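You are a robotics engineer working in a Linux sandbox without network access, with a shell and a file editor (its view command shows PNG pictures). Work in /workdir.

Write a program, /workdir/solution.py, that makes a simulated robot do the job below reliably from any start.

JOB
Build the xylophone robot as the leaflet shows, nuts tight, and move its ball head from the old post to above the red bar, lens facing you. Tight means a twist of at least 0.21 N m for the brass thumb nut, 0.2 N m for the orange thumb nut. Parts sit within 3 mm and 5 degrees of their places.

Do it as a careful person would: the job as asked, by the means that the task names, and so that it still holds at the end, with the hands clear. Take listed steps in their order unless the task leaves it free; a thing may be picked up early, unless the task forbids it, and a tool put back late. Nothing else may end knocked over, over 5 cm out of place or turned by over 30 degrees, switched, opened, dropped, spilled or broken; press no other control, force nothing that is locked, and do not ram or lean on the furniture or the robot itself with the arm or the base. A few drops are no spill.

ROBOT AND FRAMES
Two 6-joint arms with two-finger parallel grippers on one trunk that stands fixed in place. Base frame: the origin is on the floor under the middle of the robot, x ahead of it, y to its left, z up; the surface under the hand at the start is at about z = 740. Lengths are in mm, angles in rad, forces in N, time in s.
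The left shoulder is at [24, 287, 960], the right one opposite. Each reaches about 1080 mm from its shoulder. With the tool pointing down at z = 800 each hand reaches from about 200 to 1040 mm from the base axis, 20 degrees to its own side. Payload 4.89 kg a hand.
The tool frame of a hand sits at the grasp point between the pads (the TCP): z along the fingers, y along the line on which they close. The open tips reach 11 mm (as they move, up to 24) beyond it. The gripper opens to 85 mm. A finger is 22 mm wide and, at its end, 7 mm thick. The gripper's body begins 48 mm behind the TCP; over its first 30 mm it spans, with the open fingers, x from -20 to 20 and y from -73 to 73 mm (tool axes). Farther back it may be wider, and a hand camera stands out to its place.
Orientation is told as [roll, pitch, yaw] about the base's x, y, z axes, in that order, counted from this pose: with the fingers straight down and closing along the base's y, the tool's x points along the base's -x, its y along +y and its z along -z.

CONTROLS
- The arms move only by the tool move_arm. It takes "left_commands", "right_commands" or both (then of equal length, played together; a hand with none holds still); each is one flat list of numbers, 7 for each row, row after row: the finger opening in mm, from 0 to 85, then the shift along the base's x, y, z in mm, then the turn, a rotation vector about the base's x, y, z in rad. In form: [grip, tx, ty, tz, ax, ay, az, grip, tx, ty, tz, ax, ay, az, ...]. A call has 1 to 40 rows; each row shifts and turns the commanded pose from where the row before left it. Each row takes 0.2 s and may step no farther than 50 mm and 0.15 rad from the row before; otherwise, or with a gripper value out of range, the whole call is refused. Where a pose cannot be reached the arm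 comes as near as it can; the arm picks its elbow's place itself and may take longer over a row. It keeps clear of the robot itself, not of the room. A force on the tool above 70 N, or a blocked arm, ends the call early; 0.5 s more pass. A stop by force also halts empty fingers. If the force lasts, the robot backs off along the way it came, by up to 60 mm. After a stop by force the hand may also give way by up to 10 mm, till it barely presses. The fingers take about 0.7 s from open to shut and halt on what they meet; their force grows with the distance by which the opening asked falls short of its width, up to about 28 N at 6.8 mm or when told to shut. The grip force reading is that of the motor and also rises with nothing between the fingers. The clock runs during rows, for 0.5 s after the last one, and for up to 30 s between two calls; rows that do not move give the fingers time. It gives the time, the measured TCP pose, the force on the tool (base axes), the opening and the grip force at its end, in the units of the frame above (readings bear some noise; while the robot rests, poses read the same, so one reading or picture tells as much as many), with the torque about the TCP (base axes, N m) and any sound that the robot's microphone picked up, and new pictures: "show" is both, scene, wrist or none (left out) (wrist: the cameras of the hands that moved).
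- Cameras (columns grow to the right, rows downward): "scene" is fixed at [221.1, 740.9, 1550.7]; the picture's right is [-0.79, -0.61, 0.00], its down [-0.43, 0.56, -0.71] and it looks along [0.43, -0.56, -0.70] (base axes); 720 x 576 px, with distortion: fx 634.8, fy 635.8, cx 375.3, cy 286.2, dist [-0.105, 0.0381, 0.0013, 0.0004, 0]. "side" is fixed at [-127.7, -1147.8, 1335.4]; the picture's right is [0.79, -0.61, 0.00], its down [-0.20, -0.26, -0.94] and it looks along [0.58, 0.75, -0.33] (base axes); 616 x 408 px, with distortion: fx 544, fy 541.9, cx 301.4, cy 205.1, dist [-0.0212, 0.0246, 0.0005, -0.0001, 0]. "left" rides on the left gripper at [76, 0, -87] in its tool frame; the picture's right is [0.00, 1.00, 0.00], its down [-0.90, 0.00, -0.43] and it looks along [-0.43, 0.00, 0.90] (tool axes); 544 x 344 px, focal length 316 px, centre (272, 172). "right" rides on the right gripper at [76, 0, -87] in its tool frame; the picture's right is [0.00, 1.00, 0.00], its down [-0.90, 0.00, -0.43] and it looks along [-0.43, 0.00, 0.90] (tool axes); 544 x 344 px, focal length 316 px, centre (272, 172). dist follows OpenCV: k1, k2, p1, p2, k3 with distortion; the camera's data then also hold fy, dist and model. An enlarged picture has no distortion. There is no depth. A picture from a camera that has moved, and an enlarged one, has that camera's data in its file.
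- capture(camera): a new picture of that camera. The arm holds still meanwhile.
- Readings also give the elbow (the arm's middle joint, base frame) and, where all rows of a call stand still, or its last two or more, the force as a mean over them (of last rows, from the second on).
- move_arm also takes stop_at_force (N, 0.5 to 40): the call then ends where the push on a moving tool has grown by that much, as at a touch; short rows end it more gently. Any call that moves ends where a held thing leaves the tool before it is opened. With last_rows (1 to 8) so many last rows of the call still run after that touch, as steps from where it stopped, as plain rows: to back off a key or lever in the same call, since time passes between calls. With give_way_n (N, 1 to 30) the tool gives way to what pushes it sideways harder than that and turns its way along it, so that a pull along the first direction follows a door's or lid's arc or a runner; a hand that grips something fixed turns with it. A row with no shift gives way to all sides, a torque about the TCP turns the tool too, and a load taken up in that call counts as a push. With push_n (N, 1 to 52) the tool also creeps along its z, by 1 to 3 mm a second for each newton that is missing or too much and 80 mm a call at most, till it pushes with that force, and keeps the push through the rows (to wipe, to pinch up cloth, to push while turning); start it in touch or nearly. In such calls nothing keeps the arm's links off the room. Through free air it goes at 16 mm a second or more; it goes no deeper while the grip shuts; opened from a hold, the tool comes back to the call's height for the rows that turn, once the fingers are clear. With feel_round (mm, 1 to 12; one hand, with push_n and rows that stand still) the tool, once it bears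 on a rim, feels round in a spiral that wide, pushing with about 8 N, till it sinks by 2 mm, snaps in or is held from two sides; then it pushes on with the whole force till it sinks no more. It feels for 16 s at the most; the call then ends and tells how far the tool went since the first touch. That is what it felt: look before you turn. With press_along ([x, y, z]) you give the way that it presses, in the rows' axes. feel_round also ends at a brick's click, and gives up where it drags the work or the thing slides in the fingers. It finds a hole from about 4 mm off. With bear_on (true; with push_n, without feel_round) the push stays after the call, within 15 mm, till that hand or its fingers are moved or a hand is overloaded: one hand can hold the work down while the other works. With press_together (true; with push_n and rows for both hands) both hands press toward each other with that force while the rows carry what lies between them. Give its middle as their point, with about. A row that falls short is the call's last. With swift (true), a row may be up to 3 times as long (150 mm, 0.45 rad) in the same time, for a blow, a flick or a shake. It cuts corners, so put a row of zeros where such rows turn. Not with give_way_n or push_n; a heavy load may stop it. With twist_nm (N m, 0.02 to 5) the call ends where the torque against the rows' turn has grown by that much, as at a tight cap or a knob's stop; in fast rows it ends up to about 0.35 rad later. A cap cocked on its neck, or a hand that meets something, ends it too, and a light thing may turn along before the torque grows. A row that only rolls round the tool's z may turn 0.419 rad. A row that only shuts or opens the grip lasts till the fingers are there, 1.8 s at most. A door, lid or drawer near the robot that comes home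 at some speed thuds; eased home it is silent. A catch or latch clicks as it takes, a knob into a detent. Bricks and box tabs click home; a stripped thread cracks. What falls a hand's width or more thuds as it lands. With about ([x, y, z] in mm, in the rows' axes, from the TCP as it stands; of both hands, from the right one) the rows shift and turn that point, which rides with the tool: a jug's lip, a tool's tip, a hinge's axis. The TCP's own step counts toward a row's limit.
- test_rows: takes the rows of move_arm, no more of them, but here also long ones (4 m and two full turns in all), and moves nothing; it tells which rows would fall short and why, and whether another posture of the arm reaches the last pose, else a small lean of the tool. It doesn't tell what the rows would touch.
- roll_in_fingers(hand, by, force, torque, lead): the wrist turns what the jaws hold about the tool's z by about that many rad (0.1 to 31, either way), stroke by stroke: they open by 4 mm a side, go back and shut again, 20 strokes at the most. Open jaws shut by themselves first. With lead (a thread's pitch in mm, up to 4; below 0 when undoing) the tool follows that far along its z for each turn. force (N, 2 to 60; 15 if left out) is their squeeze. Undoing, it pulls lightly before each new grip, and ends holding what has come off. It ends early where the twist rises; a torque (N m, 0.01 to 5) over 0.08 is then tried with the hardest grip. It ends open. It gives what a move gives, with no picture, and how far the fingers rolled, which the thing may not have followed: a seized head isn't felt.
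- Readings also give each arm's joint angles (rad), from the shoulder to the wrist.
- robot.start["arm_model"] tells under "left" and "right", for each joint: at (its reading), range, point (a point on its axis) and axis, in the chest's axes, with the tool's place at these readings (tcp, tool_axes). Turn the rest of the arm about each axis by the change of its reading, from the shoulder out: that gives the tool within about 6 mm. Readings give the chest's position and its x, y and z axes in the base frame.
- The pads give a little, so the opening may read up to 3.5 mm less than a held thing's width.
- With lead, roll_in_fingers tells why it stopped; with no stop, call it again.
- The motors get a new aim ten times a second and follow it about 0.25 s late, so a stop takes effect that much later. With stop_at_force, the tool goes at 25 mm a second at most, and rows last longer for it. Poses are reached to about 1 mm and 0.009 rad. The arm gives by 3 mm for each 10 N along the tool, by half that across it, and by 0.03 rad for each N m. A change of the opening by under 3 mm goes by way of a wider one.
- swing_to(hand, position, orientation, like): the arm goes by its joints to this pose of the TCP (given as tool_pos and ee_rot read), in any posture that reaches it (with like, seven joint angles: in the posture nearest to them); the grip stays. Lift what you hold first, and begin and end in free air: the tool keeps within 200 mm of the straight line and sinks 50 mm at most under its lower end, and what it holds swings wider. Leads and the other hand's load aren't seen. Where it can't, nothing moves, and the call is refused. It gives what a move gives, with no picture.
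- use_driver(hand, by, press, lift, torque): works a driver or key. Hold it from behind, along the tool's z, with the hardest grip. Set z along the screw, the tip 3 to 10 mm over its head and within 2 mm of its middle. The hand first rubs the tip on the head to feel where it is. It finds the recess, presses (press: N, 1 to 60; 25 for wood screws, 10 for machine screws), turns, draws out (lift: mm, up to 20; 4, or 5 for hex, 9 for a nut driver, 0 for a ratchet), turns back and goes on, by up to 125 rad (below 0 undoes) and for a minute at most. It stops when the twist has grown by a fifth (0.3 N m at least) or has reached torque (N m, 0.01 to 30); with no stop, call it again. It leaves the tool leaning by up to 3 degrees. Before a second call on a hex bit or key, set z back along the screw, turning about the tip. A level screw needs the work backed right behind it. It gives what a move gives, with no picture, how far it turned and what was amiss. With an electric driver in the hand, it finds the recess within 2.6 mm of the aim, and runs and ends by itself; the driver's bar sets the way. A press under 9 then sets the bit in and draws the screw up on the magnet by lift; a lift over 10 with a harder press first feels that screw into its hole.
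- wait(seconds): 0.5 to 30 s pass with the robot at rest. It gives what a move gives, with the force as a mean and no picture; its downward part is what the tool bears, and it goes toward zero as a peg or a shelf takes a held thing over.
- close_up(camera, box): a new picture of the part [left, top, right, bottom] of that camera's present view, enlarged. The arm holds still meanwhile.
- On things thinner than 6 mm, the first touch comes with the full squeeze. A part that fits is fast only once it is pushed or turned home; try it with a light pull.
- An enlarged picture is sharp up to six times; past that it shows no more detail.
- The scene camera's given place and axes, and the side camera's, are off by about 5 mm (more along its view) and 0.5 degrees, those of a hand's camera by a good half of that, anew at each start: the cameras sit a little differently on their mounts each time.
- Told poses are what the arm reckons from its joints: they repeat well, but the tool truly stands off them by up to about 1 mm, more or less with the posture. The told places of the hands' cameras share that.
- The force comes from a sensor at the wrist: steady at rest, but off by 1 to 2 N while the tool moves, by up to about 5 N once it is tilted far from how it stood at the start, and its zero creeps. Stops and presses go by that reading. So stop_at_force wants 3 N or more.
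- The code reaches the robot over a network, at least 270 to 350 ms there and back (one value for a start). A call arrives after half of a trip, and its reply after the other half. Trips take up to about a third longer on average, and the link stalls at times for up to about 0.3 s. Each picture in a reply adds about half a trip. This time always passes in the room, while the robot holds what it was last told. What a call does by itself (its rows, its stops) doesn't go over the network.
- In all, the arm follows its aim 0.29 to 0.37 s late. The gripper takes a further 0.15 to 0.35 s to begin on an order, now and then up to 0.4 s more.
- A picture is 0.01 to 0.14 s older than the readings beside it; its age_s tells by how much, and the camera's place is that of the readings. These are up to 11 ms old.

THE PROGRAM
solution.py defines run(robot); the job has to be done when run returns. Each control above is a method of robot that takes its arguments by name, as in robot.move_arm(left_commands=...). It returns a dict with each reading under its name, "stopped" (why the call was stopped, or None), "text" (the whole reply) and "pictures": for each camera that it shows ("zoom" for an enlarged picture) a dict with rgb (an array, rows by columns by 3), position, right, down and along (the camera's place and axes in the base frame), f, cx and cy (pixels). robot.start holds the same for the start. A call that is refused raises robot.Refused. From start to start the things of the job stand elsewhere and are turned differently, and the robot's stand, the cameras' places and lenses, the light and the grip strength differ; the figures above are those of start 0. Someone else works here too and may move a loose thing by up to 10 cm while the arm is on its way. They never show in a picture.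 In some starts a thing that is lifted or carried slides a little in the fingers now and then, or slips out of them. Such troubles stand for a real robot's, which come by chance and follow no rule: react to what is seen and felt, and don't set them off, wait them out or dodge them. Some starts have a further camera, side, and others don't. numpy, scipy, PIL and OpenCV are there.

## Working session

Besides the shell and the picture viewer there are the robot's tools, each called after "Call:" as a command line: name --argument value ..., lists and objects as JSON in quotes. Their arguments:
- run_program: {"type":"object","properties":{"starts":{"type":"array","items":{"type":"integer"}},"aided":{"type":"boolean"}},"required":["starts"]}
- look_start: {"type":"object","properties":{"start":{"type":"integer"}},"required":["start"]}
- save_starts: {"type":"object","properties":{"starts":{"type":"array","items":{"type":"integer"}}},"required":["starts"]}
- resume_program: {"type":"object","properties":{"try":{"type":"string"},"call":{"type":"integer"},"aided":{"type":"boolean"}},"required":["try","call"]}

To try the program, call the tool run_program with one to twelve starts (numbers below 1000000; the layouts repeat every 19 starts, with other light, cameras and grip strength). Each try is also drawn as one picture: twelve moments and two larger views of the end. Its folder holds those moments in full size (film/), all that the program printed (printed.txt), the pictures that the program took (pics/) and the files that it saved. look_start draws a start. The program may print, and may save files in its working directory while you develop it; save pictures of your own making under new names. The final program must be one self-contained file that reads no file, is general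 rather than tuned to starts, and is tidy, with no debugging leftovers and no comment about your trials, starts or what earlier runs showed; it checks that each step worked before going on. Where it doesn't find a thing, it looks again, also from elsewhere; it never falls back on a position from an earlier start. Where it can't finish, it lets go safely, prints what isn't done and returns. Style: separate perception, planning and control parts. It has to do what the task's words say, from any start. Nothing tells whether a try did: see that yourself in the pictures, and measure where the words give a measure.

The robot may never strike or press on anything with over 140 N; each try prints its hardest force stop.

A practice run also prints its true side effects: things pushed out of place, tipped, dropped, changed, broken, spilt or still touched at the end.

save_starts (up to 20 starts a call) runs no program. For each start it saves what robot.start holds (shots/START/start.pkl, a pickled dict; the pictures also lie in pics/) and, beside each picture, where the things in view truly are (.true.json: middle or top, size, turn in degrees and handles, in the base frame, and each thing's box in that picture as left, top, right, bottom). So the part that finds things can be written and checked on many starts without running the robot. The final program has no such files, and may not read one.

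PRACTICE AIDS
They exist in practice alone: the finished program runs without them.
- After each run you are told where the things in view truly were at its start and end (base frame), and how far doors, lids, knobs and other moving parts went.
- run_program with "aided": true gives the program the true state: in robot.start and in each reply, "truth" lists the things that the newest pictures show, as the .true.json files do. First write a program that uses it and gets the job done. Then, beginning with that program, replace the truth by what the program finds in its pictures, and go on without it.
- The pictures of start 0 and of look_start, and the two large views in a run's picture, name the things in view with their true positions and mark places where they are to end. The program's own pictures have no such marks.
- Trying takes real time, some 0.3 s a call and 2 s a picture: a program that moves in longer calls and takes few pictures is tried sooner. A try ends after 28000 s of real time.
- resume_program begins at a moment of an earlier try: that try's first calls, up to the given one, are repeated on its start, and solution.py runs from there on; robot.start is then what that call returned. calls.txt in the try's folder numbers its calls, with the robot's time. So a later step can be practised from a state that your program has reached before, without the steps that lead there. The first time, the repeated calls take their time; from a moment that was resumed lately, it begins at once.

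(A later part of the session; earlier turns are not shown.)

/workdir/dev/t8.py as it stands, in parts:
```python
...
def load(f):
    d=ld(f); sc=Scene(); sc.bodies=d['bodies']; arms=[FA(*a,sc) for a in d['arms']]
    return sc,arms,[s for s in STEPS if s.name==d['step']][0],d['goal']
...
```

Call:
run_program --starts '[1067,1068,1069,1070,1071,1072,1073,1079,1081,1082]'

```text
start 1067: the program ran to its end; ended at 1092 s after 367 calls; force stops 0; side effects: none; picture: runs/058_start1067/film.png
truly, at the start (base frame, mm): neck column middle [943.0, -438.0, 767.0], turned 147.0 degrees; lower neck link middle [399.0, -143.0, 758.0], turned -57.0 degrees; upper neck link middle [669.0, -522.0, 758.0], turned -83.0 degrees; head collar middle [815.0, -183.0, 746.0], turned 88.0 degrees; ball head middle [740.0, -221.0, 832.0], turned 180.0 degrees; striker carriage middle [602.0, 410.0, 755.0], turned 136.0 degrees; striker solenoid middle [812.0, -47.0, 760.0], turned -76.0 degrees; striker mallet middle [576.0, 190.0, 757.0], turned -99.0 degrees; striker carriage middle [686.0, 436.0, 755.0], turned -160.0 degrees; striker solenoid middle [839.0, 400.0, 760.0], turned 141.0 degrees; striker mallet middle [587.0, 251.0, 757.0], turned -99.0 degrees; striker carriage middle [872.0, 264.0, 755.0], turned 129.0 degrees; striker solenoid middle [724.0, 262.0, 760.0], turned -105.0 degrees; striker mallet middle [597.0, 313.0, 757.0], turned -99.0 degrees; brass thumb nut middle [577.0, -530.0, 747.0], turned 37.0 degrees; orange thumb nut middle [846.0, -336.0, 747.0], turned -77.0 degrees
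truly, at the end (base frame, mm): neck column middle [736.0, -116.0, 807.0], turned 162.0 degrees; lower neck link middle [706.0, -146.0, 853.0], turned -135.0 degrees; upper neck link middle [646.0, -146.0, 865.0], turned 134.0 degrees; head collar middle [616.0, -116.0, 865.0], turned -121.0 degrees; ball head middle [615.0, -116.0, 897.0], turned -90.0 degrees; striker carriage middle [739.0, 49.0, 795.0], turned -90.0 degrees; striker solenoid middle [755.0, 48.0, 815.0], turned -68.0 degrees; striker mallet middle [676.0, 114.0, 801.0], turned -90.0 degrees; striker carriage middle [739.0, -17.0, 795.0], turned -90.0 degrees; striker solenoid middle [756.0, 115.0, 815.0], turned 141.0 degrees; striker mallet middle [676.0, -17.0, 801.0], turned -91.0 degrees; striker carriage middle [739.0, 114.0, 795.0], turned -90.0 degrees; striker solenoid middle [755.0, -17.0, 815.0], turned -114.0 degrees; striker mallet middle [676.0, 49.0, 801.0], turned -91.0 degrees; brass thumb nut middle [736.0, -116.0, 854.0], turned 23.0 degrees; orange thumb nut middle [676.0, -176.0, 866.0], turned -63.0 degrees
the xylophone robot is built

start 1068: the program ran to its end; ended at 1087 s after 365 calls; force stops 0; side effects: none; picture: runs/058_start1068/film.png
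truly, at the start (base frame, mm): neck column middle [784.0, -261.0, 767.0], turned 136.0 degrees; lower neck link middle [728.0, -381.0, 758.0], turned 0.0 degrees; upper neck link middle [759.0, -324.0, 758.0], turned -175.0 degrees; head collar middle [902.0, -396.0, 746.0], turned -12.0 degrees; ball head middle [790.0, -171.0, 832.0], turned 180.0 degrees; striker carriage middle [846.0, 224.0, 755.0], turned -174.0 degrees; striker solenoid middle [838.0, 153.0, 760.0], turned 87.0 degrees; striker mallet middle [580.0, 235.0, 757.0], turned -78.0 degrees; striker carriage middle [855.0, 347.0, 755.0], turned -88.0 degrees; striker solenoid middle [591.0, 433.0, 760.0], turned -129.0 degrees; striker mallet middle [568.0, 296.0, 757.0], turned -78.0 degrees; striker carriage middle [753.0, 385.0, 755.0], turned -174.0 degrees; striker solenoid middle [701.0, 434.0, 760.0], turned 40.0 degrees; striker mallet middle [555.0, 357.0, 757.0], turned -78.0 degrees; brass thumb nut middle [1001.0, -371.0, 747.0], turned 163.0 degrees; orange thumb nut middle [497.0, -245.0, 747.0], turned 77.0 degrees
truly, at the end (base frame, mm): neck column middle [786.0, -67.0, 807.0], turned 127.0 degrees; lower neck link middle [756.0, -96.0, 853.0], turned -136.0 degrees; upper neck link middle [696.0, -96.0, 865.0], turned 134.0 degrees; head collar middle [667.0, -65.0, 865.0], turned 3.0 degrees; ball head middle [665.0, -65.0, 897.0], turned -90.0 degrees; striker carriage middle [789.0, 165.0, 795.0], turned -90.0 degrees; striker solenoid middle [805.0, 165.0, 815.0], turned 86.0 degrees; striker mallet middle [726.0, 165.0, 801.0], turned -91.0 degrees; striker carriage middle [789.0, 33.0, 795.0], turned -90.0 degrees; striker solenoid middle [806.0, 33.0, 815.0],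 turned -145.0 degrees; striker mallet middle [726.0, 98.0, 801.0], turned -91.0 degrees; striker carriage middle [789.0, 98.0, 795.0], turned -90.0 degrees; striker solenoid middle [805.0, 98.0, 815.0], turned 41.0 degrees; striker mallet middle [726.0, 33.0, 801.0], turned -91.0 degrees; brass thumb nut middle [786.0, -66.0, 854.0], turned 155.0 degrees; orange thumb nut middle [726.0, -126.0, 866.0], turned 105.0 degrees
the xylophone robot is built

start 1069: the program ran to its end; ended at 1190 s after 400 calls; force stops 0; side effects: none; picture: runs/058_start1069/film.png
truly, at the start (base frame, mm): neck column middle [844.0, 43.0, 767.0], turned -79.0 degrees; lower neck link middle [767.0, -231.0, 758.0], turned -38.0 degrees; upper neck link middle [780.0, -375.0, 758.0], turned -132.0 degrees; head collar middle [674.0, -321.0, 746.0], turned -109.0 degrees; ball head middle [790.0, -121.0, 832.0], turned 180.0 degrees; striker carriage middle [921.0, 318.0, 755.0], turned 85.0 degrees; striker solenoid middle [506.0, 58.0, 760.0], turned -30.0 degrees; striker mallet middle [611.0, 301.0, 757.0], turned -97.0 degrees; striker carriage middle [909.0, 408.0, 755.0], turned -96.0 degrees; striker solenoid middle [590.0, 223.0, 760.0], turned -14.0 degrees; striker mallet middle [619.0, 363.0, 757.0], turned -97.0 degrees; striker carriage middle [756.0, 533.0, 755.0], turned -21.0 degrees; striker solenoid middle [763.0, 288.0, 760.0], turned -151.0 degrees; striker mallet middle [626.0, 424.0, 757.0], turned -97.0 degrees; brass thumb nut middle [855.0, -158.0, 747.0], turned 106.0 degrees; orange thumb nut middle [621.0, -354.0, 747.0], turned 164.0 degrees
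truly, at the end (base frame, mm): neck column middle [786.0, -16.0, 807.0], turned -94.0 degrees; lower neck link middle [756.0, -46.0, 853.0], turned -136.0 degrees; upper neck link middle [696.0, -45.0, 865.0], turned 133.0 degrees; head collar middle [667.0, -14.0, 865.0], turned -80.0 degrees; ball head middle [665.0, -14.0, 897.0], turned -90.0 degrees; striker carriage middle [789.0, 215.0, 795.0], turned -90.0 degrees; striker solenoid middle [806.0, 215.0, 815.0], turned -28.0 degrees; striker mallet middle [726.0, 83.0, 801.0], turned -90.0 degrees; striker carriage middle [789.0, 83.0, 795.0], turned -90.0 degrees; striker solenoid middle [806.0, 149.0, 815.0], turned -14.0 degrees; striker mallet middle [726.0, 215.0, 801.0], turned -91.0 degrees; striker carriage middle [789.0, 149.0, 795.0], turned -90.0 degrees; striker solenoid middle [806.0, 83.0, 815.0], turned -88.0 degrees; striker mallet middle [726.0, 149.0, 801.0], turned -91.0 degrees; brass thumb nut middle [786.0, -16.0, 854.0], turned -25.0 degrees; orange thumb nut middle [725.0, -75.0, 866.0], turned -167.0 degrees
the xylophone robot is built

start 1070: the program ran to its end; ended at 1315 s after 453 calls; force stops 0; side effects: none; picture: runs/058_start1070/film.png
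truly, at the start (base frame, mm): neck column middle [841.0, 46.0, 767.0], turned 29.0 degrees; lower neck link middle [867.0, -192.0, 758.0], turned -175.0 degrees; upper neck link middle [549.0, -254.0, 758.0], turned 99.0 degrees; head collar middle [946.0, -381.0, 746.0], turned -169.0 degrees; ball head middle [790.0, -71.0, 832.0], turned 180.0 degrees; striker carriage middle [466.0, 207.0, 755.0], turned -70.0 degrees; striker solenoid middle [556.0, 274.0, 760.0], turned 23.0 degrees; striker mallet middle [656.0, 343.0, 757.0], turned -92.0 degrees; striker carriage middle [764.0, 388.0, 755.0], turned -9.0 degrees; striker solenoid middle [947.0, 447.0, 760.0], turned 167.0 degrees; striker mallet middle [658.0, 405.0, 757.0], turned -92.0 degrees; striker carriage middle [471.0, 410.0, 755.0], turned 95.0 degrees; striker solenoid middle [460.0, 334.0, 760.0], turned -151.0 degrees; striker mallet middle [661.0, 467.0, 757.0], turned -92.0 degrees; brass thumb nut middle [666.0, -157.0, 747.0], turned 167.0 degrees; orange thumb nut middle [731.0, -365.0, 747.0], turned -112.0 degrees
truly, at the end (base frame, mm): neck column middle [786.0, 34.0, 807.0], turned 7.0 degrees; lower neck link middle [756.0, 4.0, 853.0], turned -136.0 degrees; upper neck link middle [696.0, 5.0, 865.0], turned 133.0 degrees; head collar middle [667.0, 36.0, 865.0], turned 173.0 degrees; ball head middle [665.0, 36.0, 897.0], turned -90.0 degrees; striker carriage middle [789.0, 198.0, 795.0], turned -90.0 degrees; striker solenoid middle [805.0, 133.0, 815.0], turned 7.0 degrees; striker mallet middle [726.0, 133.0, 801.0], turned -91.0 degrees; striker carriage middle [789.0, 132.0, 795.0], turned -90.0 degrees; striker solenoid middle [805.0, 266.0, 815.0], turned 68.0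 degrees; striker mallet middle [726.0, 198.0, 801.0], turned -90.0 degrees; striker carriage middle [789.0, 265.0, 795.0], turned -90.0 degrees; striker solenoid middle [805.0, 199.0, 815.0], turned 142.0 degrees; striker mallet middle [726.0, 264.0, 801.0], turned -90.0 degrees; brass thumb nut middle [786.0, 34.0, 854.0], turned 69.0 degrees; orange thumb nut middle [725.0, -25.0, 866.0], turned -85.0 degrees
the solenoid slipped out of the fingers
the solenoid slipped out of the fingers
the brass nut slipped out of the fingers
the fingers did not close on the collar
the xylophone robot is built

start 1071: the program ran to its end; ended at 1234 s after 441 calls; force stops 0; side effects: none; picture: runs/058_start1071/film.png
truly, at the start (base frame, mm): neck column middle [735.0, -435.0, 767.0], turned -78.0 degrees; lower neck link middle [406.0, -51.0, 758.0], turned 168.0 degrees; upper neck link middle [573.0, -317.0, 758.0], turned 88.0 degrees; head collar middle [704.0, -222.0, 746.0], turned 161.0 degrees; ball head middle [740.0, -171.0, 832.0], turned 180.0 degrees; striker carriage middle [486.0, 461.0, 755.0], turned -140.0 degrees; striker solenoid middle [409.0, 67.0, 760.0], turned -83.0 degrees; striker mallet middle [526.0, 262.0, 757.0], turned -85.0 degrees; striker carriage middle [761.0, 358.0, 755.0], turned -67.0 degrees; striker solenoid middle [751.0, 303.0, 760.0], turned 81.0 degrees; striker mallet middle [520.0, 324.0, 757.0], turned -85.0 degrees; striker carriage middle [379.0, 241.0, 755.0], turned -25.0 degrees; striker solenoid middle [799.0, 71.0, 760.0], turned -153.0 degrees; striker mallet middle [514.0, 385.0, 757.0], turned -85.0 degrees; brass thumb nut middle [843.0, -204.0, 747.0], turned 84.0 degrees;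 orange thumb nut middle [374.0, -114.0, 747.0], turned 145.0 degrees
truly, at the end (base frame, mm): neck column middle [736.0, -67.0, 807.0], turned -62.0 degrees; lower neck link middle [706.0, -96.0, 853.0], turned -135.0 degrees; upper neck link middle [646.0, -96.0, 865.0], turned 134.0 degrees; head collar middle [617.0, -65.0, 865.0], turned 83.0 degrees; ball head middle [615.0, -65.0, 897.0], turned -90.0 degrees; striker carriage middle [739.0, 99.0, 795.0], turned -90.0 degrees; striker solenoid middle [755.0, 165.0, 815.0], turned 0.0 degrees; striker mallet middle [676.0, 33.0, 801.0], turned -90.0 degrees; striker carriage middle [739.0, 33.0, 795.0], turned -90.0 degrees; striker solenoid middle [755.0, 33.0, 815.0], turned 65.0 degrees; striker mallet middle [676.0, 100.0, 801.0], turned -91.0 degrees; striker carriage middle [739.0, 165.0, 795.0], turned -90.0 degrees; striker solenoid middle [756.0, 99.0, 815.0], turned -168.0 degrees; striker mallet middle [676.0, 165.0, 801.0], turned -91.0 degrees; brass thumb nut middle [736.0, -66.0, 854.0], turned 20.0 degrees; orange thumb nut middle [676.0, -126.0, 866.0], turned 101.0 degrees
the solenoid slipped out of the fingers
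the solenoid slipped out of the fingers
the xylophone robot is built

start 1072: the program ran to its end; ended at 1091 s after 358 calls; force stops 0; side effects: none; picture: runs/058_start1072/film.png
truly, at the start (base frame, mm): neck column middle [582.0, -221.0, 767.0], turned 166.0 degrees; lower neck link middle [886.0, -543.0, 758.0], turned -33.0 degrees; upper neck link middle [715.0, -449.0, 758.0], turned -176.0 degrees; head collar middle [665.0, -390.0, 746.0], turned -76.0 degrees; ball head middle [790.0, -271.0, 832.0], turned 180.0 degrees; striker carriage middle [742.0, 341.0, 755.0], turned 4.0 degrees; striker solenoid middle [505.0, 72.0, 760.0], turned -49.0 degrees; striker mallet middle [677.0, 135.0, 757.0], turned -93.0 degrees; striker carriage middle [872.0, 391.0, 755.0], turned 17.0 degrees; striker solenoid middle [797.0, 386.0, 760.0], turned -23.0 degrees; striker mallet middle [680.0, 197.0, 757.0], turned -93.0 degrees; striker carriage middle [902.0, 196.0, 755.0], turned 81.0 degrees; striker solenoid middle [594.0, 308.0, 760.0], turned -64.0 degrees; striker mallet middle [683.0, 259.0, 757.0], turned -93.0 degrees; brass thumb nut middle [640.0, -548.0, 747.0], turned -93.0 degrees; orange thumb nut middle [457.0, -214.0, 747.0], turned 114.0 degrees
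truly, at the end (base frame, mm): neck column middle [786.0, -167.0, 807.0], turned 166.0 degrees; lower neck link middle [756.0, -196.0, 853.0], turned -136.0 degrees; upper neck link middle [696.0, -195.0, 865.0], turned 134.0 degrees; head collar middle [667.0, -164.0, 865.0], turned -75.0 degrees; ball head middle [665.0, -165.0, 897.0], turned -90.0 degrees; striker carriage middle [789.0, -67.0, 795.0], turned -90.0 degrees; striker solenoid middle [805.0, -67.0, 815.0], turned -37.0 degrees; striker mallet middle [726.0, -67.0, 801.0], turned -91.0 degrees; striker carriage middle [789.0, -1.0, 795.0], turned -90.0 degrees; striker solenoid middle [806.0, 64.0, 815.0], turned -25.0 degrees; striker mallet middle [726.0, 64.0, 801.0], turned -90.0 degrees; striker carriage middle [789.0, 64.0, 795.0], turned -90.0 degrees; striker solenoid middle [805.0, -1.0, 815.0], turned -79.0 degrees; striker mallet middle [726.0, -1.0, 801.0], turned -91.0 degrees; brass thumb nut middle [786.0, -166.0, 854.0], turned -172.0 degrees; orange thumb nut middle [725.0, -225.0, 866.0], turned 129.0 degrees
the xylophone robot is built

start 1073: the program ran to its end; ended at 1138 s after 401 calls; force stops 0; side effects: none; picture: runs/058_start1073/film.png
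truly, at the start (base frame, mm): neck column middle [627.0, -405.0, 767.0], turned -9.0 degrees; lower neck link middle [808.0, -296.0, 758.0], turned 79.0 degrees; upper neck link middle [705.0, -331.0, 758.0], turned -89.0 degrees; head collar middle [868.0, -183.0, 746.0], turned -36.0 degrees; ball head middle [790.0, -171.0, 832.0], turned 180.0 degrees; striker carriage middle [812.0, 271.0, 755.0], turned 9.0 degrees; striker solenoid middle [869.0, 46.0, 760.0], turned 115.0 degrees; striker mallet middle [637.0, 278.0, 757.0], turned -109.0 degrees; striker carriage middle [1014.0, 371.0, 755.0], turned 108.0 degrees; striker solenoid middle [779.0, 396.0, 760.0], turned 79.0 degrees; striker mallet middle [658.0, 336.0, 757.0], turned -109.0 degrees; striker carriage middle [494.0, 143.0, 755.0], turned -129.0 degrees; striker solenoid middle [775.0, 359.0, 760.0], turned -99.0 degrees; striker mallet middle [678.0, 395.0, 757.0], turned -109.0 degrees; brass thumb nut middle [848.0, -392.0, 747.0], turned -33.0 degrees; orange thumb nut middle [871.0, -314.0, 747.0], turned -31.0 degrees
truly, at the end (base frame, mm): neck column middle [787.0, -66.0, 807.0], turned 5.0 degrees; lower neck link middle [756.0, -96.0, 853.0], turned -136.0 degrees; upper neck link middle [696.0, -95.0, 865.0], turned 134.0 degrees; head collar middle [667.0, -65.0, 865.0], turned -96.0 degrees; ball head middle [665.0, -65.0, 897.0], turned -90.0 degrees; striker carriage middle [789.0, 98.0, 795.0], turned -90.0 degrees; striker solenoid middle [805.0, 165.0, 815.0], turned 125.0 degrees; striker mallet middle [726.0, 33.0, 801.0], turned -91.0 degrees; striker carriage middle [789.0, 165.0, 795.0], turned -90.0 degrees; striker solenoid middle [806.0, 98.0, 815.0], turned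 78.0 degrees; striker mallet middle [726.0, 165.0, 801.0], turned -91.0 degrees; striker carriage middle [789.0, 33.0, 795.0], turned -90.0 degrees; striker solenoid middle [805.0, 33.0, 815.0], turned -56.0 degrees; striker mallet middle [726.0, 99.0, 801.0], turned -90.0 degrees; brass thumb nut middle [786.0, -66.0, 854.0], turned -90.0 degrees; orange thumb nut middle [725.0, -126.0, 866.0], turned -1.0 degrees
the fingers did not close on the collar
the xylophone robot is built

start 1079: the program ran to its end; ended at 1095 s after 363 calls; force stops 0; side effects: none; picture: runs/058_start1079/film.png
truly, at the start (base frame, mm): neck column middle [672.0, -250.0, 767.0], turned -29.0 degrees; lower neck link middle [459.0, 26.0, 758.0], turned 131.0 degrees; upper neck link middle [563.0, -48.0, 758.0], turned 98.0 degrees; head collar middle [667.0, -142.0, 746.0], turned 63.0 degrees; ball head middle [790.0, -21.0, 832.0], turned 180.0 degrees; striker carriage middle [493.0, 261.0, 755.0], turned 140.0 degrees; striker solenoid middle [517.0, 633.0, 760.0], turned -30.0 degrees; striker mallet middle [520.0, 365.0, 757.0], turned -95.0 degrees; striker carriage middle [703.0, 613.0, 755.0], turned 101.0 degrees; striker solenoid middle [829.0, 381.0, 760.0], turned -147.0 degrees; striker mallet middle [525.0, 427.0, 757.0], turned -95.0 degrees; striker carriage middle [907.0, 564.0, 755.0], turned -119.0 degrees; striker solenoid middle [682.0, 399.0, 760.0], turned 97.0 degrees; striker mallet middle [530.0, 488.0, 757.0], turned -95.0 degrees; brass thumb nut middle [811.0, -371.0, 747.0], turned -24.0 degrees; orange thumb nut middle [944.0, -255.0, 747.0], turned -72.0 degrees
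truly, at the end (base frame, mm): neck column middle [786.0, 84.0, 807.0], turned -7.0 degrees; lower neck link middle [756.0, 54.0, 853.0], turned -136.0 degrees; upper neck link middle [696.0, 55.0, 865.0], turned 133.0 degrees; head collar middle [667.0, 86.0, 865.0], turned 53.0 degrees; ball head middle [665.0, 86.0, 897.0], turned -90.0 degrees; striker carriage middle [789.0, 315.0, 795.0], turned -90.0 degrees; striker solenoid middle [805.0, 249.0, 815.0], turned -30.0 degrees; striker mallet middle [726.0, 315.0, 801.0], turned -91.0 degrees; striker carriage middle [789.0, 249.0, 795.0], turned -90.0 degrees; striker solenoid middle [806.0, 315.0, 815.0], turned -176.0 degrees; striker mallet middle [726.0, 250.0, 801.0], turned -91.0 degrees; striker carriage middle [789.0, 183.0, 795.0], turned -90.0 degrees; striker solenoid middle [805.0, 184.0, 815.0], turned 97.0 degrees; striker mallet middle [726.0, 183.0, 801.0], turned -91.0 degrees; brass thumb nut middle [786.0, 84.0, 854.0], turned -33.0 degrees; orange thumb nut middle [725.0, 25.0, 866.0], turned -38.0 degrees
the xylophone robot is built

start 1081: the program ran to its end; ended at 1106 s after 360 calls; force stops 0; side effects: none; picture: runs/058_start1081/film.png
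truly, at the start (base frame, mm): neck column middle [861.0, -312.0, 767.0], turned -8.0 degrees; lower neck link middle [754.0, -255.0, 758.0], turned 111.0 degrees; upper neck link middle [977.0, -252.0, 758.0], turned -12.0 degrees; head collar middle [856.0, -250.0, 746.0], turned 80.0 degrees; ball head middle [840.0, -121.0, 832.0], turned 180.0 degrees; striker carriage middle [897.0, 298.0, 755.0], turned -102.0 degrees; striker solenoid middle [972.0, 287.0, 760.0], turned 66.0 degrees; striker mallet middle [576.0, 283.0, 757.0], turned -104.0 degrees; striker carriage middle [752.0, 509.0, 755.0], turned -95.0 degrees; striker solenoid middle [775.0, 351.0, 760.0], turned -57.0 degrees; striker mallet middle [591.0, 344.0, 757.0], turned -104.0 degrees; striker carriage middle [1040.0, 362.0, 755.0], turned 159.0 degrees; striker solenoid middle [886.0, 180.0, 760.0], turned -83.0 degrees; striker mallet middle [606.0, 404.0, 757.0], turned -104.0 degrees; brass thumb nut middle [949.0, -386.0, 747.0], turned -83.0 degrees; orange thumb nut middle [857.0, -385.0, 747.0], turned -97.0 degrees
truly, at the end (base frame, mm): neck column middle [835.0, -16.0, 807.0], turned 6.0 degrees; lower neck link middle [806.0, -46.0, 853.0], turned -136.0 degrees; upper neck link middle [746.0, -45.0, 865.0], turned 134.0 degrees; head collar middle [717.0, -14.0, 865.0], turned 66.0 degrees; ball head middle [716.0, -14.0, 897.0], turned -90.0 degrees; striker carriage middle [839.0, 149.0, 795.0], turned -90.0 degrees; striker solenoid middle [856.0, 148.0, 815.0], turned 62.0 degrees; striker mallet middle [776.0, 83.0, 801.0], turned -91.0 degrees; striker carriage middle [839.0, 83.0, 795.0], turned -90.0 degrees; striker solenoid middle [855.0, 83.0, 815.0],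 turned -146.0 degrees; striker mallet middle [776.0, 215.0, 801.0], turned -91.0 degrees; striker carriage middle [839.0, 215.0, 795.0], turned -90.0 degrees; striker solenoid middle [856.0, 215.0, 815.0], turned -84.0 degrees; striker mallet middle [776.0, 149.0, 801.0], turned -91.0 degrees; brass thumb nut middle [836.0, -16.0, 854.0], turned -142.0 degrees; orange thumb nut middle [775.0, -76.0, 866.0], turned -84.0 degrees
the xylophone robot is built

start 1082: the program ran to its end; ended at 1049 s after 360 calls; force stops 0; side effects: none; picture: runs/058_start1082/film.png
truly, at the start (base frame, mm): neck column middle [909.0, -406.0, 767.0], turned -157.0 degrees; lower neck link middle [720.0, -358.0, 758.0], turned 56.0 degrees; upper neck link middle [464.0, -320.0, 758.0], turned 123.0 degrees; head collar middle [814.0, -284.0, 746.0], turned -169.0 degrees; ball head middle [740.0, -221.0, 832.0], turned 180.0 degrees; striker carriage middle [737.0, 185.0, 755.0], turned 9.0 degrees; striker solenoid middle [431.0, 307.0, 760.0], turned -159.0 degrees; striker mallet middle [609.0, 192.0, 757.0], turned -78.0 degrees; striker carriage middle [655.0, 417.0, 755.0], turned -28.0 degrees; striker solenoid middle [857.0, 210.0, 760.0], turned -5.0 degrees; striker mallet middle [595.0, 252.0, 757.0], turned -78.0 degrees; striker carriage middle [812.0, 283.0, 755.0], turned 166.0 degrees; striker solenoid middle [747.0, 277.0, 760.0], turned 148.0 degrees; striker mallet middle [582.0, 313.0, 757.0], turned -78.0 degrees; brass thumb nut middle [598.0, -372.0, 747.0], turned 152.0 degrees; orange thumb nut middle [525.0, -201.0, 747.0], turned -82.0 degrees
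truly, at the end (base frame, mm): neck column middle [736.0, -116.0, 807.0], turned -141.0 degrees; lower neck link middle [706.0, -146.0, 853.0], turned -136.0 degrees; upper neck link middle [646.0, -145.0, 865.0], turned 134.0 degrees; head collar middle [616.0, -115.0, 865.0], turned -153.0 degrees; ball head middle [615.0, -115.0, 897.0], turned -90.0 degrees; striker carriage middle [739.0, 49.0, 795.0], turned -90.0 degrees; striker solenoid middle [756.0, 115.0, 815.0], turned -160.0 degrees; striker mallet middle [676.0, -18.0, 801.0], turned -91.0 degrees; striker carriage middle [739.0, -17.0, 795.0], turned -90.0 degrees; striker solenoid middle [755.0, 50.0, 815.0], turned -3.0 degrees; striker mallet middle [676.0, 114.0, 801.0], turned -90.0 degrees; striker carriage middle [739.0, 115.0, 795.0], turned -90.0 degrees; striker solenoid middle [755.0, -17.0, 815.0], turned 135.0 degrees; striker mallet middle [676.0, 50.0, 801.0], turned -91.0 degrees; brass thumb nut middle [736.0, -116.0, 854.0], turned 101.0 degrees; orange thumb nut middle [675.0, -176.0, 866.0], turned -111.0 degrees
the xylophone robot is built
```

```bash
cd /workdir; md5sum solution.py; python3 - <<'EOF'
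import glob, cv2, numpy as np, json
ims=[]
for d in sorted(glob.glob('/workdir/runs/058_*')):
    fs=[f for f in sorted(glob.glob(d+'/pics/*_right.png')+glob.glob(d+'/pics/*_left.png'))]
    im=cv2.resize(cv2.imread(fs[-1]),(326,206)); cv2.putText(im,d[-4:],(5,18),0,.6,(0,0,255),2)
    sc=cv2.imread(sorted(glob.glob(d+'/film/*.png'))[-1]); sc=cv2.resize(sc,(326,245))
    ims.append(np.vstack([im,sc]))
cv2.imwrite('/tmp/ends.png',np.vstack([np.hstack(ims[:5]),np.hstack(ims[5:])]))
rows=[]
for s in (1070,1073):
    fs=sorted(glob.glob(f'/workdir/runs/058_start{s}/pics/*_right.png'))[-16:-1]
    row=[]
    for f in fs:
        p=json.load(open(f[:-4]+'.json'))['position']
        im=cv2.resize(cv2.imread(f),(326,206)); cv2.putText(im,f"{s} {f.split('/')[-1][:3]} {np.round(p).astype(int)}",(5,15),0,.45,(0,0,255),1); row.append(im)
    rows+=[np.hstack(row[i:i+5]) for i in range(0,15,5)]
cv2.imwrite('/tmp/collar.png',np.vstack(rows))
EOF
```

```text
5d0de0b17547c80d85865bcafd437cfb  solution.py
```

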